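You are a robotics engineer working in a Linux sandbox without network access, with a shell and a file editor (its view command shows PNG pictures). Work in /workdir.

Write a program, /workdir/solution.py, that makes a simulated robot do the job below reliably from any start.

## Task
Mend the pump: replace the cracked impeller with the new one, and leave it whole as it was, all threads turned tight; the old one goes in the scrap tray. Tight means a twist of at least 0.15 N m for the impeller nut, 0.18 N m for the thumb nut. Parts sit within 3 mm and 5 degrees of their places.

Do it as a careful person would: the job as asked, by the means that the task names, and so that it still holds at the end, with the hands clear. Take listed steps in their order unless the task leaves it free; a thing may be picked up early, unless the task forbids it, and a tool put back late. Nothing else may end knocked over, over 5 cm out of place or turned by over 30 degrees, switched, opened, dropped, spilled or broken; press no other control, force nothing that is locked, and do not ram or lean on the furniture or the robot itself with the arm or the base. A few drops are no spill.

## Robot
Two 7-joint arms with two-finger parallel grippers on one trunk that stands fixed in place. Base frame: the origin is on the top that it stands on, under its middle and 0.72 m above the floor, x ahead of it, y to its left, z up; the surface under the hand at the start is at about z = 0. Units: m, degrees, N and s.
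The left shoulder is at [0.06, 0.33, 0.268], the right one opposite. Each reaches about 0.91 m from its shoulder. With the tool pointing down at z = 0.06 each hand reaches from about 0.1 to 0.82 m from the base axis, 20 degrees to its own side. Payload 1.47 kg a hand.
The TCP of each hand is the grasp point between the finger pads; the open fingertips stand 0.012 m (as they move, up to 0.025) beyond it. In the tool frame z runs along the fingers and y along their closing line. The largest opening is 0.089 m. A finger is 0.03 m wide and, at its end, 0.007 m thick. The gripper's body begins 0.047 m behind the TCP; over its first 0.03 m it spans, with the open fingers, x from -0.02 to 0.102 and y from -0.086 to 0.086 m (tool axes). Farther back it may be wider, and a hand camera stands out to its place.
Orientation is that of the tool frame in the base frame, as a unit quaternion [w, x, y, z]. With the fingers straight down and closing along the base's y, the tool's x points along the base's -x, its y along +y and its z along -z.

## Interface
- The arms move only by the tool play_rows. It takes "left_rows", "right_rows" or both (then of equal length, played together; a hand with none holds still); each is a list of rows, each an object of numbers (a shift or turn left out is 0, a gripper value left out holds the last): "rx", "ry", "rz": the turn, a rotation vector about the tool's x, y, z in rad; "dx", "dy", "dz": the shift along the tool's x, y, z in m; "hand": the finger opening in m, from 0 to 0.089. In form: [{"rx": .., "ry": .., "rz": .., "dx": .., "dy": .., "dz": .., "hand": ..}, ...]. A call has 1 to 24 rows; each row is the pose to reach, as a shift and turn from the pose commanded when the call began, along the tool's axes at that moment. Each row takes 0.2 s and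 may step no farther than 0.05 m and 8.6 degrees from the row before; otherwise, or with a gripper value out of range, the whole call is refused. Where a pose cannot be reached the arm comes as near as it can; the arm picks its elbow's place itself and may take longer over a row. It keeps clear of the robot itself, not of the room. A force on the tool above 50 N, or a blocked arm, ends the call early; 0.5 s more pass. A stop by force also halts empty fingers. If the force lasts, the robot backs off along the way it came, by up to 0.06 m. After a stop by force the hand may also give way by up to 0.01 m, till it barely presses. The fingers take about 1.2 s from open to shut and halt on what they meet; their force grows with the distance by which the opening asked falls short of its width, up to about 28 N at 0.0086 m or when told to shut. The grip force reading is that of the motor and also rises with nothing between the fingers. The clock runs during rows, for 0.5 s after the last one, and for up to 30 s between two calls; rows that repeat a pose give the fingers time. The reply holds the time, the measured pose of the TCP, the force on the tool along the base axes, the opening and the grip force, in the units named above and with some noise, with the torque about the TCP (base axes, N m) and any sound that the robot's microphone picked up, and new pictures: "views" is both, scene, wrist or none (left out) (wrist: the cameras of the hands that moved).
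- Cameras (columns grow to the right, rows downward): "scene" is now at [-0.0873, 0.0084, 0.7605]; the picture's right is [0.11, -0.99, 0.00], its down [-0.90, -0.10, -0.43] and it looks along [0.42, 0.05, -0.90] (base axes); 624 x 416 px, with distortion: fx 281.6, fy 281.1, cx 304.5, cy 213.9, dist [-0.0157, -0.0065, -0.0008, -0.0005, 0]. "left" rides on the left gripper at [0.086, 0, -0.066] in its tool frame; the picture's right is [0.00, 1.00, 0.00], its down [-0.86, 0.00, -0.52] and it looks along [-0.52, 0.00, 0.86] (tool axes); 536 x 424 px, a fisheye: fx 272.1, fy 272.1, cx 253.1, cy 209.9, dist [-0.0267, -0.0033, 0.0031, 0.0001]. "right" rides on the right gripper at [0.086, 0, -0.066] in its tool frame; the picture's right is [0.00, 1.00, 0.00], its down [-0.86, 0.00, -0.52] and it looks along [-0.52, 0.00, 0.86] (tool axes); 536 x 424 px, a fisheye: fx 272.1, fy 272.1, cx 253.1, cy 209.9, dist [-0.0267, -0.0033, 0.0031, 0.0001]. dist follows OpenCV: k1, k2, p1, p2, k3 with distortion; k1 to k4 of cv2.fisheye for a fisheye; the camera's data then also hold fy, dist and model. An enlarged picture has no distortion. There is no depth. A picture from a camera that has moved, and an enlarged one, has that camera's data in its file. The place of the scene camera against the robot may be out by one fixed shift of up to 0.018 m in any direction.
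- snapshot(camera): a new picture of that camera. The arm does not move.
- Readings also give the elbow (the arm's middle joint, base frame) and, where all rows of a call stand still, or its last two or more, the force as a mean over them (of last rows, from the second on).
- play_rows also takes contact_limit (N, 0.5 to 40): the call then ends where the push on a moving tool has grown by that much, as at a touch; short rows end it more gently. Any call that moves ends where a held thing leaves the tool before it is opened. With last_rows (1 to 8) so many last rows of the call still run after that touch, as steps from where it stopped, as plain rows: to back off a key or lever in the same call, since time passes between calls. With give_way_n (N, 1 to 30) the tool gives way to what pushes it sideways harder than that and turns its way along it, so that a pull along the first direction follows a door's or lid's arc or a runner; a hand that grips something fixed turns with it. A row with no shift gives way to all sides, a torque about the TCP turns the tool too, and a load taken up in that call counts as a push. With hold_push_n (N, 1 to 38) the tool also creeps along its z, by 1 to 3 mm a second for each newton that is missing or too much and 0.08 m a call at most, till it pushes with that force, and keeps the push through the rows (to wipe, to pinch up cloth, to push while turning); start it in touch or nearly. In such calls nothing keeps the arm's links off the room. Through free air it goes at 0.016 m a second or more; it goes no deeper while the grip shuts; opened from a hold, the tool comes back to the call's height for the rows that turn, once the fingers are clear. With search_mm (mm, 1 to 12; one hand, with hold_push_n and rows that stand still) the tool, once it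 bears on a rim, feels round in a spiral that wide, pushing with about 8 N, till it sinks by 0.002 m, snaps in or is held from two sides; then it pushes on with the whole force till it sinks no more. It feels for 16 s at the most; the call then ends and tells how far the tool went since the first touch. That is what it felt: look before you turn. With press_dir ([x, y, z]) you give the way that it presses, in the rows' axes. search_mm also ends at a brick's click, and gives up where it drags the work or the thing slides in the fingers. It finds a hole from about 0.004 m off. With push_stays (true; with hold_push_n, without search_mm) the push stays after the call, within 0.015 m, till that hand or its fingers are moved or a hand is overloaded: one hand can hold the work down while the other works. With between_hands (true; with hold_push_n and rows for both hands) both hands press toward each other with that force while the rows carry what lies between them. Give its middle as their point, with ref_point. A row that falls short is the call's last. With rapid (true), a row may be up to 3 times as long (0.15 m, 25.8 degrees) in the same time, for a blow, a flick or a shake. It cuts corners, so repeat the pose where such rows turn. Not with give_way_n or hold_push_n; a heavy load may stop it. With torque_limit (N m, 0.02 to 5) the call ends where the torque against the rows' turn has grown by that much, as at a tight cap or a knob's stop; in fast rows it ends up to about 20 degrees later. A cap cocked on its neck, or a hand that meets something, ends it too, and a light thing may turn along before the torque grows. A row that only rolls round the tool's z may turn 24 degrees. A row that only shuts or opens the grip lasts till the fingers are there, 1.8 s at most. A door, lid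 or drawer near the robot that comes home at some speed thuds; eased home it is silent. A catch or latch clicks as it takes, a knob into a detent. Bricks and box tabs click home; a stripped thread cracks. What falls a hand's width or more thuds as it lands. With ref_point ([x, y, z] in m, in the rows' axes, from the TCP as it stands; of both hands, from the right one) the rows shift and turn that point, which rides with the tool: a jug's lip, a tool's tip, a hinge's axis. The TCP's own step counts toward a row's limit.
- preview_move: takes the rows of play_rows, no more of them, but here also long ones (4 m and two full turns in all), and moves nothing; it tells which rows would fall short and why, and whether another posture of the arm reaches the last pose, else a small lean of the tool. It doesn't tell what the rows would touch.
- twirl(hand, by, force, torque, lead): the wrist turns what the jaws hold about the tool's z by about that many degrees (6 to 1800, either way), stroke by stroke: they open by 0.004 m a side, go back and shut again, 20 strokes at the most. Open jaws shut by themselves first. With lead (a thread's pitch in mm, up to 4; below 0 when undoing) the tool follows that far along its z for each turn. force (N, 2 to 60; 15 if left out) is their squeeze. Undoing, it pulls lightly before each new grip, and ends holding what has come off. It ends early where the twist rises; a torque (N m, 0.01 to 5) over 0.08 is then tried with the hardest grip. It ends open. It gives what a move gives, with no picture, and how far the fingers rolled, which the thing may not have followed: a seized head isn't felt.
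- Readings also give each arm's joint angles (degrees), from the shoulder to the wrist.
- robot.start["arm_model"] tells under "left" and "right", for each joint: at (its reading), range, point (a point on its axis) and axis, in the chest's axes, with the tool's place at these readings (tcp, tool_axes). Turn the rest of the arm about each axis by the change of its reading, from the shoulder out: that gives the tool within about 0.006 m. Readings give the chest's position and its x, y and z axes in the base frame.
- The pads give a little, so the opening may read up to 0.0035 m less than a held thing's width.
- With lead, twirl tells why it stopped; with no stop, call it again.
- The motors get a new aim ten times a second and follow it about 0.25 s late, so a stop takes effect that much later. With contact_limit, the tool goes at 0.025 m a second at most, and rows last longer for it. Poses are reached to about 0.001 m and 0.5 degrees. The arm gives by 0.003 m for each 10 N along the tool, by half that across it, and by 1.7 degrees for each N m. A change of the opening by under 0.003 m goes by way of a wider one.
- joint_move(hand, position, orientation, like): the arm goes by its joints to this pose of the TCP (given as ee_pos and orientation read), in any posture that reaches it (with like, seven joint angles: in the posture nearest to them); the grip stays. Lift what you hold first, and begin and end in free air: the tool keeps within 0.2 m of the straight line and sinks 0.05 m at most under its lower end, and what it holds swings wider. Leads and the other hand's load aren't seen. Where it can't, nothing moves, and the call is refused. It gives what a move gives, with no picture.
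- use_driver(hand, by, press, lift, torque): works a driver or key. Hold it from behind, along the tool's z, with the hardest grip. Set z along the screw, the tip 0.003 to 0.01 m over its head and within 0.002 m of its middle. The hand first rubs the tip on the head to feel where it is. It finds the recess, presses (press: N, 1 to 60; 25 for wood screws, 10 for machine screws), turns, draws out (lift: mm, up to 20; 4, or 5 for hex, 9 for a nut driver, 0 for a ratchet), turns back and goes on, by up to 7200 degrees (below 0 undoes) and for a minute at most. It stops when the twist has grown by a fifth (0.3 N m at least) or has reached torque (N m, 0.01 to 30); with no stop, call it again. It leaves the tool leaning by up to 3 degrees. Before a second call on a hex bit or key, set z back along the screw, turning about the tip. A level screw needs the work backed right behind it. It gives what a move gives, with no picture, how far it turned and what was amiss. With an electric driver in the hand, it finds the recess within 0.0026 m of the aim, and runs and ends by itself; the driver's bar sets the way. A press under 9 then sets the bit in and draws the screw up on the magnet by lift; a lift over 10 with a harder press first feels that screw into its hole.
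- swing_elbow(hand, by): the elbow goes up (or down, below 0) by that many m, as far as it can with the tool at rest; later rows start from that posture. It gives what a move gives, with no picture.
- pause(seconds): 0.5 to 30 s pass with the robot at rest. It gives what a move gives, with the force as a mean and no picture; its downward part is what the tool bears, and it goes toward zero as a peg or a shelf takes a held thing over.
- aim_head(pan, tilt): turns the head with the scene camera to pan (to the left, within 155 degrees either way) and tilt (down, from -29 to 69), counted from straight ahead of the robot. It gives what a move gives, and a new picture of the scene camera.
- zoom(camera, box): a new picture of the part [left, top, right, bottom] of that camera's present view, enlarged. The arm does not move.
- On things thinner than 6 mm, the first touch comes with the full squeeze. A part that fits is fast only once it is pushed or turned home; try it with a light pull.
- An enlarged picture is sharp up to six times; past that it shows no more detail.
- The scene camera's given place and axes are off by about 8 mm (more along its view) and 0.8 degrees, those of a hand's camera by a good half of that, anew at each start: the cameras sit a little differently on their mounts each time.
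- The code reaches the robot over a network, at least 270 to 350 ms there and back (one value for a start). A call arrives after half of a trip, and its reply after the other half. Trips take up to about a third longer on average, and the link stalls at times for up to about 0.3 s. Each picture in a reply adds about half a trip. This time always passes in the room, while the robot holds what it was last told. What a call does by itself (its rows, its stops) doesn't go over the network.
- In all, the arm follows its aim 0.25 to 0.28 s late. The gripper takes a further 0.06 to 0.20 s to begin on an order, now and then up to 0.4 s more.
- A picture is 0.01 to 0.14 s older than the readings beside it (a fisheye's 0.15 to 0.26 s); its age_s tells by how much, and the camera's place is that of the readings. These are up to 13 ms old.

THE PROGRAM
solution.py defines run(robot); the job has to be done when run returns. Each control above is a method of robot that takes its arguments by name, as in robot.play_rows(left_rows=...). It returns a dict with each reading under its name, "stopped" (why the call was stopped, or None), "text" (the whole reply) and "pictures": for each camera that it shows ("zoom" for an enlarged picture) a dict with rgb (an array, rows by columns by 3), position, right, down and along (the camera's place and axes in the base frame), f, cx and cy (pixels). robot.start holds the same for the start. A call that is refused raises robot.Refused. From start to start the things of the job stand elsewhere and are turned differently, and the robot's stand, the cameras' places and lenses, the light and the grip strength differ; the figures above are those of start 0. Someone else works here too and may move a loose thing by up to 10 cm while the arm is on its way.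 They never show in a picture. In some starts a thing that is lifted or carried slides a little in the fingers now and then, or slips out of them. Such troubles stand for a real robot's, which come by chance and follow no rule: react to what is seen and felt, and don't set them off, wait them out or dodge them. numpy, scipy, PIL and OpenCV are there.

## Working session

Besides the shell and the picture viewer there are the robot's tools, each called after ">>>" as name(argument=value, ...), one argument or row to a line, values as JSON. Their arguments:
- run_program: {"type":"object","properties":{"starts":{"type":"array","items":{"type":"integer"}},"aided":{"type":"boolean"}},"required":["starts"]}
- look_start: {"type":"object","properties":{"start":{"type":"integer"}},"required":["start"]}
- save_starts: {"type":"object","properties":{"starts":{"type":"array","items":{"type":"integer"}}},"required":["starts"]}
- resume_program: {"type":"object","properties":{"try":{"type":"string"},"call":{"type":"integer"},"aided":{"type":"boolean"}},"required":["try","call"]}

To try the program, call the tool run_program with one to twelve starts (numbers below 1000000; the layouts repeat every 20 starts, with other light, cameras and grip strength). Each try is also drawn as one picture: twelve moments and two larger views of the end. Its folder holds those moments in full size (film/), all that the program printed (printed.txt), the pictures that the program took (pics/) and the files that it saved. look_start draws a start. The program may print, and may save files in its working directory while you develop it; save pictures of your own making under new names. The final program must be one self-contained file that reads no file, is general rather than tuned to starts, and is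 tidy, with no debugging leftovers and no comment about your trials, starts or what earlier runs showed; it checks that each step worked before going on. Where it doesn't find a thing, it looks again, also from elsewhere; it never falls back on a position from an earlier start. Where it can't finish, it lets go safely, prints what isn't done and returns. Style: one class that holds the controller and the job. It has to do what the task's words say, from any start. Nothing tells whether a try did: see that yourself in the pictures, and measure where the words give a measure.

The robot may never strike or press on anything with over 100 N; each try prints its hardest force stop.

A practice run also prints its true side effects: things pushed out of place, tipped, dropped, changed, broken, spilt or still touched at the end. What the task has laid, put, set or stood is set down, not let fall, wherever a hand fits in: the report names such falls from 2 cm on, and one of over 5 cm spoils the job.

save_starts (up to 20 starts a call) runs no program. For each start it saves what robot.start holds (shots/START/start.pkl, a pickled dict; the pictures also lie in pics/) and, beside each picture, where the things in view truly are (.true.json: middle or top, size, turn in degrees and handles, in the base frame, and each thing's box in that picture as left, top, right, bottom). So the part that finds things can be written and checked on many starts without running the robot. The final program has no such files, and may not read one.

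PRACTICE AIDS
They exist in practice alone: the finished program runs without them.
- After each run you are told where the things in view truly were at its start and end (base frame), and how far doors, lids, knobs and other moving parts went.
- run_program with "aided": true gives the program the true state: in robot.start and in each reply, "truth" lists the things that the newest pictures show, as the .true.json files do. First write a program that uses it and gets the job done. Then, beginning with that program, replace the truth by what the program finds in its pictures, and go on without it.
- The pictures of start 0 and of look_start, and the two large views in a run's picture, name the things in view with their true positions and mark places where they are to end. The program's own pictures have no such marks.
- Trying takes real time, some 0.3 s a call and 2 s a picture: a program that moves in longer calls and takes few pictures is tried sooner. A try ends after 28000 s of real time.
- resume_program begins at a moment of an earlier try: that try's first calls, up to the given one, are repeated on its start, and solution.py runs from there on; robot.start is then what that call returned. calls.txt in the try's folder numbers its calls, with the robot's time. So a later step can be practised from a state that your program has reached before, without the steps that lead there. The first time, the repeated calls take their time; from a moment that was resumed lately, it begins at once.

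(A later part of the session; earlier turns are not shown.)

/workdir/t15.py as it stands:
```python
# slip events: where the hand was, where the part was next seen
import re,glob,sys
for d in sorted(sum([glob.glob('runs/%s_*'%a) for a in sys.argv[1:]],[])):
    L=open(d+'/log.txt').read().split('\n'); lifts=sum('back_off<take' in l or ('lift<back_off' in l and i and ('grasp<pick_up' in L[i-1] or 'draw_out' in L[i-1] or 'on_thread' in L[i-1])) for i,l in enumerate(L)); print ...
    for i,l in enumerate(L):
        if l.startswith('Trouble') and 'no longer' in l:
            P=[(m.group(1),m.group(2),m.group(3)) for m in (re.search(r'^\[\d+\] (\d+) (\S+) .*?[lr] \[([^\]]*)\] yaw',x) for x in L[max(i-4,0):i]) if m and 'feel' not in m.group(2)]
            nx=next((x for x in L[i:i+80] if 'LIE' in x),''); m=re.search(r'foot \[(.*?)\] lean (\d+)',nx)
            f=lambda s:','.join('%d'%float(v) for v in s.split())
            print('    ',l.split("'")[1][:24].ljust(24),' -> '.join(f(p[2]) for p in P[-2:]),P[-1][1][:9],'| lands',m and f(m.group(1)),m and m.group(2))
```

```bash
cd /workdir && sed -n 790,1103p src/d_class.py; cat src/_dev.py src/_exp2.py
```

```text
        part.askew = False
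        turn = wrap(part.pose[3] - self.yaw, part.grips) if part.grips else 0
        self.move([*(part.pose[:2] - self.aim[:2]), 0], turn * (abs(turn) < 12), turn_pace=8,
                  grip=part.width + (0.016 if self.hand in self.mounts else 0.026))
        self.shut_on(part, part.pose[:3] + [0, 0, part.depth], 0.002)
        if abs(self.gap - part.width) > 0.004:
            raise RuntimeError(f"the fingers did not close squarely on the {part.name}")

    def shut_on(self, part, tcp, slack):
        """Feel down till the tool is within slack of that place, and shut the fingers."""
        if self.lower(tcp[2]) and self.tcp[2] > tcp[2] + slack:
            raise RuntimeError(f"the fingers met something on their way to the {part.name}")
        self.centre(tcp[:2])
        self.move(grip=0)
        if self.gap < SHUT:
            raise RuntimeError(f"the fingers did not close on the {part.name}")

    def take(self, part):
        """Note that the part is in the hand, and lift it clear."""
        part.where, part.turn = "hand", part.pose[3] - self.yaw
        self.back_off(least=0.02)

    def draw_out(self, part):
        """Pull the gripped part up by feel, giving way wherever it binds."""
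        top = self.aim[2] + 0.03
        for _ in range(4):
            if not self.lift(top - self.aim[2], pace=0.005, contact_limit=14):
                return
            self.give_way(self.feel())
        raise RuntimeError(f"the {part.name} does not come off")

    def pick_up(self, part, hand):
        """Get the part into this hand; where only the other hand gets at it, that one passes it by way of the bench."""
        for _ in range(2):
            if self.held:
                self.lay_down(shared=self.hand != hand)
            if part.where in ("pump", "loose"):
                self.take_off(part, hand)
            else:
                self.visit(part, hand)
                self.grasp(part)
                self.take(part)
            if self.hand == hand:
                return
        raise RuntimeError(f"the {hand} hand cannot get at the {part.name}")

    def askew_grips(self, part, foot, axis):
        """Ways to grip a part that lies askew, the best first: the pose, the hand's tilt and the fingers' opening."""
        lean = lean_of(axis)
        along, above, sides, opening, leeway = part.depth - 0.016, 0.016, [0], part.width + 0.018, 90
        if part.shape == "impeller" and lean > 60:
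            along, above, opening = 0.0095, 0.005, WIDEST
        elif part is self.guard and lean > 120:
            along, above, sides, opening, leeway = 0.026, 0.008, [GUARD_WALL, -GUARD_WALL], 0.03, 25
        elif part is self.guard and lean > 40:
            along, leeway = 0.088, 12
        middle = foot + along * axis + [0, 0, above]
        middle[2] = max(middle[2], 0.028 + PUMP_TOP * (foot[2] + part.height / 2 * axis[2] > PUMP_TOP))
        ways = np.array(list(itertools.product(self.wrist_yaw(middle) + np.arange(-WRIST_LIMIT, WRIST_LIMIT + 1, 3),
                                               np.linspace(-0.009, 0.009, 5), sides, (0, 0.006))))
        aside = np.abs(wrap(ways[:, 0] - heading_of(axis))) * (15 < lean < 165)
        across = np.minimum(aside, 180 - aside)
        poses = np.array([[*(middle + turned([0, 0, way[0]]) @ way[1:]), way[0]] for way in ways])
        costs = 1e-5 * aside + 5e-5 * across + (across > leeway) + 0.3 * np.hypot(ways[:, 1], ways[:, 3])
        for spot in self.bad_spots:
            costs += 0.006 * (np.abs(poses - spot) < [0.006, 0.006, 0.01, 8]).all(1)
        grips = []
        for tilt in LEANS_AWAY:
            leaning = poses - [0, 0, 1e-4 * tilt, 0]
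            rooms = self.clearance(leaning, tilt, opening=opening)
            merits = np.minimum(rooms, 0.006) + 0.01 * np.minimum(rooms, 0.03) + 1.5e-4 * tilt - costs
            for sector in np.array_split(np.arange(len(ways)), 6):
                best = sector[merits[sector].argmax()]
                grips.append((merits[best], leaning[best], tilt, opening))
        return [grip[1:] for grip in sorted(grips, key=lambda grip: -grip[0]) if grip[0] > -0.03]

    def reach_for(self, part, foot, axis):
        """Bring a hand over a part that lies askew, ready for the best grip that it can get to; gives that pose."""
        for _ in self.hands_for(foot, self.worker):
            self.map_obstacles(part)
            for pose, tilt, opening in self.askew_grips(part, foot, axis):
                ready = straightened(pose + [0, 0, 0.03 + part.extent, 0], tilt)
                if abs(ready[3] - self.wrist_yaw(ready)) < WRIST_LIMIT + 3 and self.travel_over(ready):
                    self.move([*(pose[:2] - self.aim[:2]), 0], tilt=tilt, grip=opening)
                    return pose
        raise RuntimeError(f"the {part.name} lies where no hand fits in")

    def rescue(self, part, foot, axes):
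        """Pick up a part that lies askew or on the pump, and set it on the bench as upright as the wrist can."""
        axis, lean = axes[:, 2], lean_of(axes[:, 2])
        pose = self.reach_for(part, foot, axis)
        self.bad_spots.append(pose)
        self.shut_on(part, pose[:3], 0.006)
        self.bad_spots.pop()
        frame = tool_frame(self.yaw, self.tilt)
        part.askew, part.middle = lean > 15 or self.tilt != 0, (foot + part.height / 2 * axis - self.tcp) @ frame
        ahead, aside, down = axis @ frame
        part.pose = np.array([*foot, self.yaw - heading_of([ahead, aside]) if part.askew else heading_of(axes[:, 0])])
        self.draw_out(part)
        self.take(part)
        wanted = 90 + heading_of([ahead, down])
        if self.hand != self.worker or abs(aside) > 0.5 or not (part.askew and -35 < wanted < 220):
            tilts = [0]
        elif part.shape == "impeller" and wanted > 165:
            # On its way over, it comes to rest on its hub and two blades.
            tilts = [min(wanted - 131, TILTS[0])]
        else:
            tilts = np.unique(np.minimum(wanted, TILTS))
        self.lay_down(self.hand != self.worker, tilts)

    def free_spot(self, shared, tilt):
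        """The best pose at which to set the held part on the bench, and its merit; a shared spot is one for both arms."""
        part, places = self.held, GRID[::4, ::4, :2].reshape(-1, 2)
        own, other = (np.linalg.norm(places - self.base * [1, side], axis=1) for side in (1, -1))
        places = places[(places[:, 0] > (0.05 if tilt else 0.15)) & (own > (0.23 if tilt else 0.27)) & (own < 0.6)
                        & (other > 0.27) & (other < (0.62 if shared else 2))]
        z = 0.08 + part.extent if tilt else part.depth
        poses = np.array([[*place, z, self.wrist_yaw(place) + side * turn]
                          for place in places for turn in range(60 if tilt else 0, 151, 15) for side in (1, -1)
                          if tilt or not part.askew or abs(wrap(side * turn + part.turn)) < 130])
        rooms = self.clearance(poses, tilt)
        costs = 1e-5 * np.abs(poses[:, 3] - self.yaw) + 0.08 * np.linalg.norm(poses[:, :2] - self.aim[:2], axis=1)
        if tilt:
            wrists = poses[:, :2] - WRIST_ABOVE * unit(tilt)[1] * unit(poses[:, 3]).T
            rooms[np.abs(np.linalg.norm(wrists - self.base, axis=1) - 0.42) > 0.16] = -1
            costs += 0.1 * np.maximum(0.08 - wrists[:, 0], 0) + 0.0015 * (TILTS[0] - tilt)
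        elif part.askew:
            # The next grip has to be along the part's axis.
            rooms = np.minimum(rooms, self.clearance(poses + [0, 0, 0, part.turn]))
        if shared:
            partner = self.helper if self.hand == self.worker else self.worker
            rooms = np.minimum(rooms, self.clearance(poses, hand=partner) - 0.008)
        on_the_way = np.linspace([*self.aim, self.yaw], poses * [1, 1, 0, 1] + [0, 0, self.aim[2], 0], 6)[1:]
        costs += 0.02 * (np.min([self.clearance(stops) for stops in on_the_way], 0) < -0.02)
        for spot in self.bad_spots:
            costs += 0.03 * (np.linalg.norm(poses[:, :2] - spot[:2], axis=1) < 0.05)
        merits = np.interp(rooms, (0.003, 0.015, 0.025, 0.045), (0, 0.035, 0.045, 0.049), left=-np.inf) - costs
        return poses[merits.argmax()], merits.max()

    def lay_down(self, shared=False, tilts=(0,)):
        """Set the held part on a free spot, with the hand at one of these tilts."""
        self.map_obstacles()
        spot, merit, tilt = max(((*self.free_spot(shared, tilt), tilt) for tilt in tilts), key=lambda way: way[1])
        if merit == -np.inf:
            raise RuntimeError("there is no free spot on the bench")
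        self.bad_spots.append(spot)
        self.travel(spot + [0, 0, 0 if tilt else 0.04, 0])
        self.move(tilt=tilt)
        self.set_down(spot[:2], 0)
        self.bad_spots.pop()

    def set_down(self, place, floor):
        part = self.held
        self.move([*(place - self.aim[:2]), 0])
        if not self.lower(floor + 0.015, 4) or self.tcp[2] > floor + part.depth + (0.035 if part.askew else 0.01):
            self.bare[np.linalg.norm(GRID[..., :2] - place, axis=-1) < 0.03] = False
            raise RuntimeError(f"the {part.name} did not come down on a free surface")
        part.where, part.pose = "unsure" if part.askew else "bench", np.array([*place, floor, self.yaw + part.turn])
        opening = min(self.gap + 0.018, WIDEST)
        if self.gap < 0.012:
            # One finger is inside the guard.
            self.move(-0.035 * self.tool_axes()[:, 2], grip=opening, pace=0.005, contact_limit=10)
        self.lift(0.06, grip=opening)
        if part.askew:
            self.back_off()
            return
        pose = self.locate(part, part.pose, 0.012, 20)
        if pose is None:
            raise RuntimeError(f"the {part.name} is not seen standing where it was set down")
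        part.pose = pose

    def over_seat(self, part, hand):
        """Bring a hand, this one if it can, over the part's place on the pump, with a held part the right way round."""
        next(self.hands_for(part.seat, hand), None)
        self.map_obstacles()
        z = 0.18 + part.depth if self.held else 0.22
        if hasattr(part, "pitch"):
            yaws = part.stroke[1:] if self.held else None
        elif self.held:
            yaws = part.seat[3] - part.turn + np.arange(0, 360, part.period)
            if part is not self.guard:
                yaws = yaws[np.abs(wrap(yaws - self.guard.seat[3], 180)) < 62]
        else:
            yaws = self.guard.seat[3] + np.array([0, 180])
        self.travel([*part.seat[:2], z, self.roomiest_yaw(part.seat, z, yaws)[0]])

    def take_off(self, part, hand):
        self.over_seat(part, hand)
        if hasattr(part, "pitch"):
            self.unscrew(part)
        else:
            self.grasp(part)
            part.where = "loose"
            self.draw_out(part)
        self.take(part)

    def give_way(self, force):
        """Shift the hand sideways to where the force pushes it."""
        self.move([*np.clip(force[:2] * 0.00015, -0.0015, 0.0015), 0])

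    def line_up(self, part):
        """See how the held part sits in the fingers, and bring it just over its seat, the right way round."""
        self.over_seat(part, self.hand)
        guess = np.array([*(self.tcp - [0, 0, part.depth]), self.yaw + part.turn])
        traced = self.trace(part, guess, 0.006, 15) or self.trace(part, guess, 0.002, 15)
        # The fingers centre the part between them; it can only be off along their width.
        offset = (traced[2][:2] - self.tcp[:2]) @ unit(self.yaw) if traced else np.inf
        if abs(offset) > 0.005:
            raise RuntimeError(f"the {part.name} sits badly in the fingers")
        place = part.seat[:2] - offset * unit(self.yaw)
        turn = 0 if hasattr(part, "pitch") else wrap(part.seat[3] - traced[2][3], 60)
        self.move([*place, part.seat[2] + part.depth + part.entry + 0.018] - self.aim, turn, turn_pace=8)

    def slide_on(self, part):
        """Lower the impeller on to its shaft, or the guard on to its studs, and let go once it is home."""
        self.line_up(part)
        home, rest = part.seat[2] + part.depth, self.force
        for wiggle in (0, 0, 3, -6, 3, 0):
            self.lower(home - 0.005, 8, 0.004)
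            part.pose = np.array([*part.seat[:2], self.tcp[2] - part.depth, part.seat[3]])
            if self.tcp[2] < home + 0.002:
                break
            self.lift(-0.0015)
            force = self.feel() - rest
            self.lift(0.0045)
            self.give_way(force)
            self.move(turn=wiggle * (0.3 if part is self.guard else 1))
        else:
            raise RuntimeError(f"the {part.name} does not go home")
        part.where = "loose"

    # Threads

    def on_thread(self, rest):
        """Whether a light pull on the gripped nut is resisted."""
        for rise in (0.003, 0.002, 0.002):
            self.lift(rise)
            if self.force[2] - rest[2] < -4:
                return True
        return False

    def unscrew(self, nut):
        """Undo a nut stroke by stroke; ends gripping it, free of its thread."""
        low, high = nut.stroke = self.turn_range(nut.seat[2] + nut.depth)
        rest = self.feel()
        self.move(turn=low - self.yaw)
        self.grasp(nut)
        nut.where = "loose"
        for _ in range(int(MOST_TURNS * 360 / (high - low))):
            rise = nut.pitch * (high - low) / 360
            self.move((0, 0, rise), high - low, grip=0)
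            nut.pose[2] += rise
            if abs(self.gap - nut.width) > 0.004:
                nut.where = "lost"
                raise RuntimeError(f"the {nut.name} is no longer between the fingers")
            if nut.pose[2] > nut.seat[2] + nut.entry / 2 and not self.on_thread(rest):
                return
            self.move((0, 0, nut.pose[2] + nut.depth - self.aim[2]), low - high, grip=nut.width + 0.012)
        raise RuntimeError(f"the {nut.name} does not come off")

    def feel_in(self):
        """Press the held nut on the end of its thread and feel round till it drops over it."""
        reply = self.command("play_rows", **{self.hand + "_rows": [{"dz": 0}] * 3}, hold_push_n=8, search_mm=3)
        self.note_stop()
        self.check_hold(reply["stopped"])

    def start_thread(self, nut):
        """Set the held nut on its thread and turn it till a light pull no longer takes it off."""
        self.line_up(nut)
        (low, high), rest, axis = nut.stroke, self.force, nut.seat[:2]
        entry = nut.seat[2] + nut.depth + nut.entry
        for tries in range(4):
            self.move(turn=high - self.yaw, about=axis)
            if not self.lower(entry - 0.008, 6, 0.003):
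                raise RuntimeError(f"the {nut.name} did not meet its thread")
            if tries or self.tcp[2] > entry + 0.0015:
                self.feel_in()
            fall = 0.001 + nut.pitch * (high - low) / 360
            self.move((0, 0, -fall), low - self.yaw, about=axis, torque_limit=0.1)
            nut.pose = np.array([*axis, self.tcp[2] - nut.depth, 0])
            if self.on_thread(rest):
                nut.where = "loose"
                return
        raise RuntimeError(f"the {nut.name} does not start on its thread")

    def screw_on(self, nut):
        """Start the held nut on its thread, run it down and turn it tight."""
        self.start_thread(nut)
        low, high = nut.stroke
        self.move(grip=nut.width + 0.012)
        self.swing_to(np.array([*nut.seat[:2], nut.pose[2] + nut.depth, self.yaw]))
        for _ in range(int(MOST_TURNS * 360 / (high - low))):
            z = max(nut.pose[2], nut.seat[2]) + nut.depth
            self.move((0, 0, z - self.aim[2]), high - self.yaw, grip=nut.width + 0.012)
            fall = min(nut.pitch * (high - low) / 360, z - nut.depth - nut.seat[2])
            stopped = self.move((0, 0, -fall), low - high, grip=nut.width - 0.004, torque_limit=SEATED_TWIST)
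            left = nut.pose[2] - nut.seat[2] - nut.pitch * (high - self.yaw) / 360
            nut.pose[2] = nut.seat[2] + max(left, -0.002)
            if left < (0.003 if stopped else -0.002) and self.tighten(nut):
                return
        raise RuntimeError(f"the {nut.name} does not come tight")

    def tighten(self, nut):
        """Turn the nut slowly with the hardest grip; then tell whether, gripped anew, it withstands its twist."""
        low, high = nut.stroke
        for twist, turn in ((MOST_TWIST, 60), (nut.twist, 45)):
            self.move(grip=nut.width + 0.012)
            self.swing_to(np.array([*nut.seat[:2], nut.seat[2] + nut.depth, (low + high + turn) / 2]))
            withstood = self.move(turn=-turn, grip=0, turn_pace=3, torque_limit=twist)
        return withstood


def run(robot):
    PumpRepair(robot).run()


# ---- DEV ----
import sys, pickle, time, traceback
np.set_printoptions(precision=1, suppress=True, linewidth=200)
FITS = []; CAP = 1900
_fit = fit_outline
def fit_outline(view, shape, guess, *a, **k):
    pose, share = _fit(view, shape, guess, *a, **k)
    v = {x: y for x, y in view.items() if x != 'rgb'}; v['jpg'] = cv2.imencode('.jpg', view['rgb'], [1, 97])[1]
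    FITS.append((v, shape, np.array(guess), a, k, pose, share))
    print('   FIT', len(FITS) - 1, shape, 'at', pose[:3] * 1000, 'd', (pose[:3] - guess[:3]) * 1000, pose[3:], 'q %.2f' % share)
    return pose, share
_solid = fit_solid
LIES = []
def fit_solid(seen, shape, *a):
    foot, axes, q = _solid(seen, shape, *a)
    if sys._getframe(1).f_code.co_name == 'fit_solid': return foot, axes, q
    LIES.append((shape, [(dict({x: y for x, y in p.view.items() if x not in ('rgb', 'tone')}, jpg=cv2.imencode('.jpg', p.view['rgb'], [1, 97])[1]), p.contour) for p in seen], foot, axes, q, Dev.truth.copy()))
    print('   LIE', len(LIES) - 1, shape, len(seen), 'foot', foot * 1000, 'lean %.0f head %.0f q %.2f' % (np.degrees(np.arccos(axes[2, 2].clip(-1, 1))), heading_of(axes[:, 2]), q), sorted([(t['centre'], t.get('tilt')) for n, t in Dev.truth.items() if n.split()[-1] == shape.split()[-1]], key=lambda t: np.linalg.norm(t[0] - foot))[:1])
    return foot, axes, q
class Dev(PumpRepair):
    truth = {}
    n = 0
    def command(self, name, **k):
        try: r = super().command(name, **k)
        except LookupError as e: print('   REFUSED', name, k, e); raise
        self.n += 1
        if self.reading['time_s'] > CAP: raise ValueError('time cap')
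        if r.get('truth'): Dev.truth = {'%d %s' % (i, t['name']): t for i, t in enumerate(r['truth'])}
        rows = [v for a, v in k.items() if a.endswith('_rows')]
        kk = {a: v for a, v in k.items() if not a.endswith('_rows') and a not in ('orientation', 'like', 'box', 'hand', 'position', 'camera', 'seconds')}
        if rows: kk['rows'] = '%d g%s %s' % (len(rows[0]), rows[0][0].get('hand'), np.array([rows[0][-1].get(x, 0) * s for x, s in (('dx', 1000), ('dy', 1000), ('dz', 1000), ('rz', -57.3), ('ry', 57.3))])[:5 if rows[0][-1].get('ry') else 4])
        extra = [l for l in r['text'].split('\n') if not l.startswith(('time_s', 'left_', 'right_', 'chest', 'head pan')) and 'joints allow' not in l and 'picture' not in l]
        h = self.hand; R = self.reading
        st = '' if not h or name in ('zoom', 'snapshot', 'preview_move') else '%s %s yaw %.0f F %s Tz %s gap %.1f' % (h[0], self.tcp * 1000, heading_of(self.tool_axes()[:, 0]), R[h + '_ft_force'], R[h + '_ft_torque'][2], self.gap * 1000)
        if name == "joint_move" or (self.tilt or rows and rows[0][-1].get("ry")) and st: st += " q %s" % np.array(R[k.get("hand", h) + "_joint angles"]).astype(int)
        print('[%d] %.0f' % (self.n, R['time_s']), '<'.join(f.name for f in traceback.extract_stack()[-2:-5:-1]), kk or '', st, r['stopped'] or '', [x for x in extra if x != r['stopped']] or '')
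        if name == 'zoom' and self.held: print('   TRUE in hand', [(t['name'], (t['centre'] - self.tcp) * 1000, t.get('tilt')) for t in r.get('truth', []) if np.linalg.norm(t.get('centre', 9) - self.tcp) < .06])
        return r
    def attempt(self, label, step, args):
        state = {k: v for k, v in self.__dict__.items() if k not in ('robot', 'views', 'room', 'reading')}
        pickle.dump(state, open('state_%03d.pkl' % self.n, 'wb'))
        print('STEP', label, 'call', self.n)
        ok = super().attempt(label, step, args)
        if self.levels is not None and 'take off the cr' in label or 'find the new' in label or not ok:
            h = sum((r == 0) * 1. for r in self.room) if self.room is not None else self.bare * 1.
            cv2.imwrite('map_%03d.png' % self.n, cv2.applyColorMap((h / h.max() * 255).astype(np.uint8)[::-1, ::-1], 2))
        return ok
def run(robot):
    out = sys.stdout; sys.stdout = open('log.txt', 'w', buffering=1); t = time.process_time()
    try: Dev(robot).run()
    except Exception: print(traceback.format_exc())
    finally:
        pickle.dump(FITS, open('fits.pkl', 'wb')); pickle.dump(LIES, open('lies.pkl', 'wb')); print('cwd', __import__('os').getcwd(), file=open('cwd.txt', 'w')); sys.stdout = out
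        L = open('log.txt').read().split('\n'); print('\n'.join([L[-2][:60] or L[-3]]), 'troubles', sum(l.startswith('Trouble') for l in L))
class Exp(Dev):
    def toss(self, part):
        rng = self.rng
        self.pick_up(part, self.worker)
        self.map_obstacles()
        for _ in range(300):
            tilt = rng.choice([0, 40, 70] if hasattr(part, 'pitch') else [40, 70, 80])
            p = self.aim[:2] + rng.uniform(-.1, 1.0) * (part.seat[:2] - self.aim[:2]) + rng.normal(size=2) * .015
            pose = np.array([*p, part.depth + rng.uniform(.05, .19), self.wrist_yaw(p) + rng.choice([-1, 1]) * rng.uniform(60, 150)])
            w = np.linalg.norm(p - WRIST_ABOVE * unit(tilt)[1] * unit(pose[3]) - self.base)
            if .28 < w < .56 and self.clearance(pose, tilt)[0] > .008: break
        else: raise RuntimeError('no toss pose')
        self.travel(pose); self.move(tilt=tilt)
        part.where, part.pose = 'lost', np.array([*p, 0, 0])
        print('TOSS', part.name, pose * [1000, 1000, 1000, 1], tilt)
        self.move(grip=.06); self.move(tilt=-tilt)
    def run(self):
        global TRIES
        self.rng = rng = np.random.default_rng(int(self.robot.start['pictures']['scene']['rgb'].sum()))
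        for l, f, a in [("a", self.survey, ()), ("b", self.calibrate, ()), ('find the new', self.visit, (self.new,))] + [('take off', self.remove, (p,)) for p in (*self.thumb_nuts, self.guard, self.cap_nut)]:
            if not self.attempt(l, f, a): return
        TRIES = 3
        parts = [self.guard, self.new, self.thumb_nuts[0], self.cap_nut, self.thumb_nuts[1]] * 3; gone = []
        for part in parts:
            if part.name in gone: continue
            if self.reading['time_s'] > 1400: break
            if not self.attempt('toss', self.toss, (part,)):
                self.attempt('lay', lambda: self.held and self.lay_down(), ()); continue
            t = self.reading['time_s']; n = self.n
            ok = self.attempt('recover ' + part.name, lambda: (self.held and self.lay_down(), self.visit(part)), ())
            print('RESULT', part.name, ok, int(self.reading['time_s'] - t), 'calls', n, self.n)
            if not ok: gone.append(part.name)
            if self.held: break
        self.attempt('clear', self.stand_clear, ())
def run(robot):
    out = sys.stdout; sys.stdout = open('log.txt', 'w', buffering=1)
    try: Exp(robot).run()
    except Exception: print(traceback.format_exc())
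    finally:
        pickle.dump(FITS, open('fits.pkl', 'wb')); pickle.dump(LIES, open('lies.pkl', 'wb')); sys.stdout = out
        print([l.split()[-5] for l in open('log.txt') if l.startswith('RESULT')])
```

```bash
cd /workdir; cat sim.py stub.py all20.sh t25.py t26.py t22.py t13.py t17.py ed.py lf.sh tr.sh
```

```text
# planning-only dry run of the whole job on saved maps, with made-up drops; args: p_slip seeds [pattern]
from stub import *
import glob,io,contextlib,collections,traceback,multiprocessing as mp
np.set_printoptions(precision=3,suppress=True)
class Sim(S.PumpRepair):
    p=0
    def map_obstacles(s,target=None):
        key=(target and target.name,int(s.bare.sum()),tuple((t.where in S.AT_REST and t.pose.tobytes()) for t in s.things)); C=s.__dict__.setdefault('C',{})
        if key not in C:
            if len(C)>5: C.clear()
            super().map_obstacles(target); C[key]=s.heights,s.levels,s.room
        s.heights,s.levels,s.room=C[key]
    def truth(s,part): return s.T.setdefault(part.name,[part.pose.copy(),0,0])
    def swing_to(s,pose):
        a=s.aim.copy(); h=s.held; s.moves+=1
        assert abs(pose[3]-s.wrist_yaw(pose))<176,('wrist',pose)
        assert .2<np.linalg.norm(pose[:2]-s.base)<.71,('reach',pose)
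        super().swing_to(pose)
        if h: s.zmax=max(s.zmax,pose[2])
        if h and s.rng.random()<s.p:
            s.drop(h,a[:2]+s.rng.random()*(pose[:2]-a[:2])); h.where,h.pose='lost',np.array([*s.aim[:2],0,0]); raise RuntimeError('slip')
    def drop(s,h,at):
        nut=hasattr(h,'pitch'); h.where='lost'; s.map_obstacles(h)
        for i in range(500):
            q=at+s.rng.normal(size=2)*((.04 if nut else .015)+i*.001); c=S.cells(*q); z=s.heights[c]
            if (z==0 or z==S.PUMP_TOP and s.rng.random()<.3) and s.room[(np.searchsorted(s.levels,z),*c)]>h.radius and np.linalg.norm(q)>.07: break
        lean=s.rng.choice([0,90,90,180] if h.shape=='thumb nut' else [0,90]) if nut else s.rng.choice([0,131,180] if h.shape=='impeller' else [0,57,90,149])
        s.T[h.name]=[np.array([*q,z,s.rng.uniform(-180,180)]),lean,s.rng.uniform(-180,180)]; print('DROP',h.name,s.T[h.name])
    def trace(s,part,guess,reach,sweep=0):
        if part.where in('hand','pump','loose'): return 0,0,np.array(guess,float)
        t,lean,_=s.truth(part)
        if lean==0 and np.abs(t[:2]-guess[:2]).max()<reach and abs(t[2]-guess[2])<.005: return 0,0,np.array([*t[:3],guess[3]+S.wrap(t[3]-guess[3],part.period)])
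    def locate(s,*a):
        t=s.trace(*a); return t and t[2].copy()
    def tray_pose(s): return s.truth(s.tray)[0].copy()
    def hand_view(s): s.looks+=1; return None
    def candidates(s,v,t): return []
    def find(s,part):
        t,lean,head=s.truth(part); s.looks=0; mid=t[:3]+[0,0,part.height/2 if lean!=90 else part.radius]; s.inspect(part,mid)
        if s.looks<2: raise RuntimeError('not found (%d looks)'%s.looks)
        A=R.from_euler('ZYZ',[head,lean,t[3]-head],degrees=True).as_matrix(); return mid-A[:,2]*part.height/2,A
    def shut_on(s,part,tcp,slack):
        s.robot.floor=-1; s.robot.w=part.width; super().shut_on(part,tcp,slack); s.map_obstacles(part); c=s.clearance([*s.aim,s.yaw],s.tilt)[0]
        if c<-.006 and part is not s.old and part.where not in('pump','loose'): raise RuntimeError('touch %.3f'%c)
        t=s.truth(part); s.rel=t[2]-s.yaw; s.gt=s.tilt
    def set_down(s,place,floor):
        h=s.held; t=s.truth(h); s.robot.floor=floor+h.depth; x=t[1]-s.tilt+s.gt; lean=90*np.rint(x/90) if hasattr(h,'pitch') else (0 if x<80 else 131 if x<150 else 180) if h.shape=='impeller' else (0 if x<32 else 90 if x<120 else 149)
        s.T[h.name]=[np.array([*place,floor,s.yaw+h.turn]),lean,s.yaw+(0 if s.tilt else s.rel)]; print('set',h.name,s.hand,place,s.tilt); super().set_down(place,floor)
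    def unscrew(s,nut):
        nut.stroke=s.turn_range(nut.seat[2]+nut.depth); s.strokes.append(int(np.ptp(nut.stroke))); s.move(turn=nut.stroke[1]-s.yaw); s.grasp(nut)
    def screw_on(s,nut): s.line_up(nut); nut.where='loose'
    slide_on=screw_on
def one(a):
    d,seed,p=a; st=sorted(glob.glob(d+'/state*')); P=load(st[min(3,len(st)-1)],Sim)
    if P.tray.pose is None or P.new.pose is None: return None
    P.T={}; P.p=p; P.rng=np.random.default_rng(seed); P.moves=P.zmax=0; P.strokes=[]; P.survey=P.calibrate=lambda:None; P.new.where='bench'
    for t in P.things: P.truth(t)
    o=io.StringIO()
    with contextlib.redirect_stdout(o):
        try: P.run()
        except Exception: print(traceback.format_exc())
    return d,seed,o.getvalue().strip().split('\n'),P.moves,P.zmax,P.strokes
if __name__=='__main__':
    cv2.setNumThreads(1); S.TRIES=12; p=float(sys.argv[1]); n=sys.argv[2]; D=sorted(sum([glob.glob('runs/'+x) for x in sys.argv[3:]],[]))
    seeds=[int(n[1:])] if n[0]=='=' else None
    jobs=[(d,k,p) for i,d in enumerate(D) for k in (seeds or range(100*i,100*i+int(n)))]; ok=tot=drops=0
    for r in mp.Pool().imap(one,jobs):
        if not r: continue
        d,seed,L,m,z,st=r; good=L[-1]=='The pump is mended.'; ok+=good; tot+=1; drops+=sum(l.startswith('DROP') for l in L)
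        tr=collections.Counter(l.split("': ")[1] for l in L if l.startswith('Trouble') and not l.endswith('slip'))
        if seeds: print('\n'.join(L))
        if not good or tr or not p: print(d[5:],seed,'OK' if good else 'FAIL '+L[-1][:45],m,'z%.2f'%z,st if not p else [l for l in L if l.startswith('DROP')][-1:],dict(tr))
    print(ok,'of',tot,'drops',drops)
import pickle, numpy as np, cv2, time, sys
import solution as S
from scipy.spatial.transform import Rotation as R
class Stub:
    class Refused(Exception): pass
    def __init__(s):
        s.start=pickle.load(open('shots/0/start.pkl','rb')); s.r=dict(s.start); s.r['text']=''; s.floor=.027; s.w=.025
    def set(s,h,p,A): s.r[h+'_ee_pos']=list(p); s.r[h+'_orientation']=list(np.roll(R.from_matrix(A).as_quat(),1))
    def joint_move(s,hand,position,orientation,like): s.r[hand+'_ee_pos']=position; s.r[hand+'_orientation']=orientation; s.r['stopped']=None; return dict(s.r)
    def pause(s,**k): return dict(s.r,stopped=None)
    def preview_move(s,**k): return dict(text='every row is in reach',stopped=None)
    def play_rows(s,left_rows=None,right_rows=None,**k):
        h='left' if left_rows else 'right'; rows=left_rows or right_rows; assert len(rows)<=24,len(rows)
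        p=np.array(s.r[h+'_ee_pos']); A=R.from_quat(np.roll(s.r[h+'_orientation'],-1)).as_matrix(); s.r['stopped']=None
        for r in rows:
            if 'hand' in r: assert 0<=r['hand']<=.089; s.r[h+'_finger_gap']=max(r['hand'],s.w)
        r=rows[-1]; q=p+A@[r.get(x,0) for x in('dx','dy','dz')]
        if q[2]<s.floor and 'contact_limit' in k: q[2]=s.floor; s.r['stopped']='touch'
        if k.get('torque_limit',0)>.2: s.r['stopped']='torque measured'
        s.set(h,q,A@R.from_rotvec([r.get(x,0) for x in('rx','ry','rz')]).as_matrix()); return dict(s.r)
def load(f,cls=None):
    rb=Stub(); P=(cls or S.Dev)(rb); st=pickle.load(open(f,'rb'))
    for k in ('hand','worker','helper','raised','aim','yaw','mounts','bare'): setattr(P,k,st[k])
    for a,b in zip(P.things,st['things']): a.where,a.pose,a.seat=b.where,b.pose,b.seat; a.turn=getattr(b,'turn',0); a.stroke=getattr(b,'stroke',None)
    P.hand=P.hand or P.worker; rb.set(P.hand,P.aim,S.tool_frame(P.yaw)); P.reading.update(rb.r); return P
def mapimg(P):
    h=sum((r==0)*1. for r in P.room); return cv2.applyColorMap((h/h.max()*255).astype(np.uint8)[::-1,::-1],2)
if __name__=='__main__':
    P=load('runs/014_start0/state_313.pkl'); P.cap_nut.where='lost'; t=time.time()
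    P.map_obstacles(); print('map',time.time()-t); cv2.imwrite('pics/map.png',mapimg(P))
    P.rescue(P.cap_nut,np.array([.259,-.094,.0125]),S.turned([-90,0,0])); print(time.time()-t)
    P.cap_nut.where='bench'; P.locate=lambda p,g,*a: np.array(g,float); P.trace=lambda p,g,*a:(0,0,np.array(g,float)); P.cap_nut.stroke=[-74,226]; P.on_thread=lambda r: True
    P.pick_up(P.cap_nut,P.worker); P.robot.floor=.144; P.screw_on(P.cap_nut)
    F = pickle.load(open('runs/014_start3/fits.pkl','rb'))
    for i in (3,4,14,23,26,29):
        v,shape,guess,a,k,pose,share=F[i]; v['rgb']=cv2.imdecode(v['jpg'],1); S.fit_outline(v,shape,guess,*a)
    import json
    from PIL import Image
    seen={}
    for n in ('378','406','413','421'):
        c=json.load(open(f'runs/014_start0/pics/{n}_right.json')); c['rgb']=np.array(Image.open(f'runs/014_start0/pics/{n}_right.png').convert('RGB')); c['position']=np.array(c['position'])
        P.reading['right_elbow']=[.06,-.33,.55]; P.reading['left_elbow']=[.06,.33,.55]
        v=P.wide_view({'pictures':{'right':c}},'right'); P.cap_nut.pose=np.array([.25,-.08,0,0])
        for p in P.things[:-1]:
            cs=P.candidates(v,p)
            if cs: seen.setdefault(p.name,(p,[]))[1].append(cs[0])
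    for p,s in seen.values():
        if len(s)>1: t=time.time(); print(p.name,p.pose*1000); S.fit_solid(s,p.shape,[0]); print(time.time()-t)
    c=json.load(open('runs/014_start0/pics/390_scene.json')); v=dict(c); v['position']=np.array(c['position']); v['axes']=np.column_stack([c['right'],c['down'],c['along']])
    print(1000*(S.on_plane(v,[(251.7,57.5),(355.8,139.2)],.265)-S.on_plane(v,[(230,143.3),(310,221.7)],0)))
python3 sim.py $1 $2 '017_*' '016_start[25]' '016_start1[14]' '015_start[69]' '015_start1[69]'
from t17 import *
def rims(seen,pump):
    out=[]
    for heading in pump[3]+np.arange(0,360,90):
        depths=(S.GRID[...,:2]-pump[:2])@S.unit(heading)
        counts=np.histogram(depths[seen>0],np.arange(0,1.5,.01))[0]
        ends=counts[3:]<np.maximum(.2*counts[:-3],5)
        out.append(int(10*(ends.argmax()+3)))
    return out
rows=[]
for d in sorted(glob.glob('runs/01[5679]_*')+glob.glob('runs/020_*')):
    st=sorted(glob.glob(d+'/state*'))
    if len(st)<4: continue
    P=load(st[2],S.PumpRepair); c=P.guard.seat; P.map_obstacles()
    m=cv2.morphologyEx(P.bare.astype(np.uint8),cv2.MORPH_OPEN,S.disc(2)); r=rims(m,c); r=[r[0],r[2],*sorted(r[1::2])]; rows.append(r)
    if max(abs(np.array(r)-[615,580,330,505]))>21: print(d,r)
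print(np.percentile(rows,[0,5,50,95,100],axis=0))
# wide pictures after a call: args run call part_index [n] ; draws candidates (green) and raw mask (magenta)
from t17 import *
import os,re
def state(r,n): return [f for f in sorted(glob.glob('runs/%s/state*'%r),key=lambda f:int(f.split('_')[-1][:-4])) if int(f.split('_')[-1][:-4])<=int(n)][-1]
def pics_after(r,call):
    calls=[int(l.split()[0][1:-1]) for l in open('runs/%s/log.txt'%r) if re.match(r'\[\d+\] \d+ (hand_view|head_views|close_picture)',l)]
    ks=sorted((os.path.basename(f)[:-4] for f in glob.glob('runs/%s/pics/*.png'%r) if '/000_' not in f),key=lambda k:int(k.split('_')[0]))
    assert len(ks)==len(calls),(len(ks),len(calls))
    return [(c,k) for c,k in zip(calls,ks) if c>=call]
def show(r,call,idx,n=3,skip=0):
    P=load(state(r,call),S.PumpRepair); P.map_obstacles(); th=P.things[idx]; out=[]
    for c,k in [x for x in pics_after(r,call) if 'zoom' not in x[1]][skip:skip+n]:
        v=wide(P,r,k); im=v['rgb'].copy()
        if th.colour!='white': cv2.drawContours(im,cv2.findContours(S.coloured(v['tone'],th.colour).astype(np.uint8),1,1)[0],-1,(255,0,255))
        cs=P.candidates(v,th)
        for p in cs: cv2.polylines(im,[p.contour],True,(0,255,0))
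        print(r,c,k,[(p.place.round(3).tolist(),round(float(p.on_bench),2)) for p in cs][:3]); im=cv2.resize(im,(500,380)); cv2.putText(im,'%s %d'%(r,c),(5,20),0,.6,(255,255,0),2); out.append(im)
    return out
if __name__=='__main__':
    out=sum([show(a.split(':')[0],*map(int,a.split(':')[1:])) for a in sys.argv[1:]],[]); out+=[out[0]*0]*(-len(out)%3)
    cv2.imwrite('pics/m.png',np.vstack([np.hstack(out[i:i+3]) for i in range(0,len(out),3)])[...,::-1])
# story of each toss
import re,glob,sys
f=lambda s:','.join('%d'%float(v) for v in s.replace(',',' ').split())
for d in sorted(sum([glob.glob('runs/'+a) for a in sys.argv[1:]],[]),key=lambda d:int(d.split('start')[1])):
    print('==',d[5:]); out=''; n=''; last=''
    for l in open(d+'/log.txt'):
        if l.startswith('['): n=l.split()[0][1:-1]
        s=''
        if l.startswith('TOSS'): out=' '+l[5:l.index('[')]+n+': '
        m=re.search(r'LIE (\d+) .*?(\d) foot \[(.*?)\] lean (\d+) head (\S+) q (\S+) (?:\[\(\[(.*?)\], (\d+))?',l)
        if m: s='L%s[%s %s/%s q%s]'%(m.group(1),f(m.group(3)),m.group(4),m.group(8),m.group(6)[2:])
        if l.startswith('[') and 'move<lay_down' in l: s='tilt'+re.search(r'(-?\d+)\.\d*\s*\]\'',l).group(1)
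        if l.startswith('[') and 'lower<set_down' in l: s='set'
        if l.startswith('Trouble'): s='!'+n+' '+re.sub(r'the (near |far |new |cracked )?','',l.split("': ")[1].strip())[:30]+';'
        if 'hardest press' in l and 'leant' in l: s='LEANT'+n
        if s and s[-12:]!=last[-12:]: out+=s+' '
        last=s or last
        if l.startswith('RESULT'): print(out[:520],'=>',*l.split()[-5:-3]); out=''
        if l.startswith('Traceback'): out+='CRASH '
    if out.strip(): print(out[:400])
# maps from states: args run:call ...
from stub import *
import glob; np.set_printoptions(precision=3)
T=[]
for a in sys.argv[1:]:
    r,n=a.split(':'); st=[f for f in sorted(glob.glob('runs/%s/state*'%r),key=lambda f:int(f.split('_')[-1][:-4])) if int(f.split('_')[-1][:-4])<=int(n)][-1]
    P=load(st,S.PumpRepair); P.map_obstacles(); H=np.minimum(P.heights,.33)
    im=cv2.applyColorMap((H/.33*255).astype(np.uint8)[::-1,::-1],2); im[P.bare[::-1,::-1]]=im[P.bare[::-1,::-1]]*.7+70
    px=lambda q:(int((.95-q[1])/.005),int((1-q[0])/.005)); cv2.line(im,px(P.aim),px(P.aim[:2]+.1*S.unit(P.yaw)),(255,255,255))
    print(st,P.hand,P.aim,P.yaw,P.clearance([*P.aim,P.yaw]),[(t.where,None if t.pose is None else (t.pose[:2]*1000).astype(int).tolist()) for t in P.things]); T.append(im[10:250])
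c=min(4,len(T)); T+=[T[0]*0]*(-len(T)%c); M=np.vstack([np.hstack(T[i:i+c]) for i in range(0,len(T),c)]); cv2.imwrite('pics/m.png',cv2.resize(M,None,fx=4//c,fy=4//c,interpolation=0) if c>1 else cv2.resize(M,None,fx=2,fy=2,interpolation=0))
from stub import *
import glob,json
from PIL import Image
np.set_printoptions(precision=3,suppress=True,linewidth=200)
def last(r): return sorted(glob.glob('runs/%s/state*'%r),key=lambda f:int(f.split('_')[-1][:-4]))[-1]
def pic(r,n):
    c=json.load(open(f'runs/{r}/pics/{n}.json')); c['rgb']=np.array(Image.open(f'runs/{r}/pics/{n}.png').convert('RGB')); c['position']=np.array(c['position']); return c
def wide(P,r,n):
    cam=n.split('_')[1]; P.reading['right_elbow']=[.06,-.33,.55]; P.reading['left_elbow']=[.06,.33,.55]
    return P.wide_view({'pictures':{cam:pic(r,n)}},cam)
if __name__=='__main__':
    P=load(last('019_start114'),S.PumpRepair); n=P.thumb_nuts[0]; P.map_obstacles(n)
    for h in ('right','left'):
        P.hand=h
        for t in (0,-18,-28):
            P.map_obstacles(n); pose,room=P.tight_grip(np.array([.088,-.042,.028]),None,t); P.map_obstacles(); g=pose+[0,0,.048,0]; g[2]=P.free_height(g,.008); print(h,t,pose,room,g[2],P.clearance(g))
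    P=load(last('019_start115'),S.PumpRepair); P.map_obstacles(); T=[]
    for k in ('296','301','305','219'):
        v=wide(P,'019_start115',k+'_right'); print(k,[p.place for p in S.patches(v,'orange',.025,.135)],v['tone'][150,255],v['tone'][215,205]); T.append(S.coloured(v['tone'],'orange')*255)
    cv2.imwrite('pics/m.png',np.hstack(T).astype(np.uint8)[::2,::2])
import re
class Ed:
    def __init__(s,f='src/d_class.py'): s.f=f; s.t=open(f).read()
    def span(s,name):
        m=re.search(r'^( *)def %s\('%name,s.t,re.M); assert m,name
        e=re.compile(r'\n\n+(?= {0,%d}\S)'%len(m.group(1))).search(s.t,m.end())
        return m.start(), (e.start()+1 if e else len(s.t))
    def put(s,name,text):
        a,b=s.span(name); text=text.strip('\n')
        s.t=s.t[:a]+(text+'\n'+s.t[b:] if text else s.t[b:].lstrip('\n'))
    def rep(s,a,b,n=1):
        assert s.t.count(a)==n,(a,s.t.count(a)); s.t=s.t.replace(a,b)
    def save(s): open(s.f,'w').write(s.t)
# usage: lf.sh run from to [width] : compact log
bash lg.sh $1 $2 $3 400 | sed -E 's/\((left|right) hand\): the force on the tool changed.*//; s/stopped in row/stop/; s/ Tz [-0-9.]+//; s/\[hardest press.*//; s/\[stops so far.*//; s/\((left|right) hand\)//' | grep -v hands_for | cut -c1-${4:-140}; echo
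# usage: tr.sh NNN : troubles of each try
for d in runs/$1_*; do echo "== $d"; awk '/^\[[0-9]+\]/{n=$1;t=$2} /^Trouble/{sub(/Trouble in /,""); if ($0!=last) print n,t,$0; last=$0} /hardest press/{match($0,/hardest press[^]]*/); print "   PRESS",n,substr($0,RSTART,100)}' $d/log.txt | cut -c1-${2:-170}; done
```

```bash
cd /workdir && cp -r src src_v6 && ls runs/020_start18/pics | head -8; ls runs/020_start18/pics | wc -l; ls runs; python3 t25.py; python3 t15.py 019 | head -30; nproc
```

```text
000_left.json
000_left.png
000_right.json
000_right.png
000_scene.json
000_scene.png
004_scene.json
004_scene.png
264
002_start1
003_start10
004_start10
005_start3
006_start23
006_start3
006_start43
007_start3
008_start3
009_start3
010_start3
013_start0
013_start10
013_start13
013_start14
013_start15
013_start16
013_start17
013_start18
013_start19
013_start4
013_start6
013_start9
014_start0
014_start3
015_start0
015_start10
015_start13
015_start14
015_start15
015_start16
015_start17
015_start18
015_start19
015_start4
015_start6
015_start9
016_start0
016_start1
016_start11
016_start13
016_start14
016_start17
016_start18
016_start2
016_start4
016_start5
016_start7
016_start8
017_start0
017_start1
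017_start10
017_start12
017_start13
017_start15
017_start17
017_start18
017_start3
017_start4
017_start7
017_start8
018_start10
018_start13
018_start19
018_start23
018_start3
018_start4
019_start100
019_start102
019_start105
019_start106
019_start109
019_start111
019_start114
019_start115
019_start116
019_start117
019_start118
019_start119
020_start0
020_start1
020_start10
020_start11
020_start14
020_start15
020_start17
020_start18
020_start3
020_start4
020_start6
020_start8
runs/015_start10 [620, 580, 330, 750]
runs/015_start17 [640, 600, 350, 520]
runs/016_start1 [640, 580, 340, 520]
runs/017_start1 [640, 580, 340, 520]
runs/017_start10 [610, 580, 330, 750]
runs/017_start17 [640, 600, 350, 520]
runs/020_start1 [640, 580, 340, 520]
runs/020_start10 [610, 580, 330, 750]
runs/020_start17 [640, 610, 350, 520]
[[600.  570.  320.  490. ]
 [600.  570.  320.  498.5]
 [620.  580.  330.  510. ]
 [640.  591.5 341.5 554.5]
 [640.  610.  350.  750. ]]
019_start100 lifts 10
019_start102 lifts 11
019_start105 lifts 10
019_start106 lifts 14
     take off the far thumb n 433,161,156 -> 401,149,157 joint_mov | lands 526,225,16 180
019_start109 lifts 11
019_start111 lifts 8
     take off the impeller nu 239,112,207 -> 239,-30,177 joint_mov | lands 307,24,1 1
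     fit the guard            339,-150,113 -> 340,-149,224 joint_mov | lands 359,68,75 154
019_start114 lifts 9
     fit the near thumb nut   218,-109,177 -> 200,-77,186 joint_mov | lands 88,-42,20 180
019_start115 lifts 16
019_start116 lifts 11
019_start117 lifts 3
019_start118 lifts 11
019_start119 lifts 10
2
```

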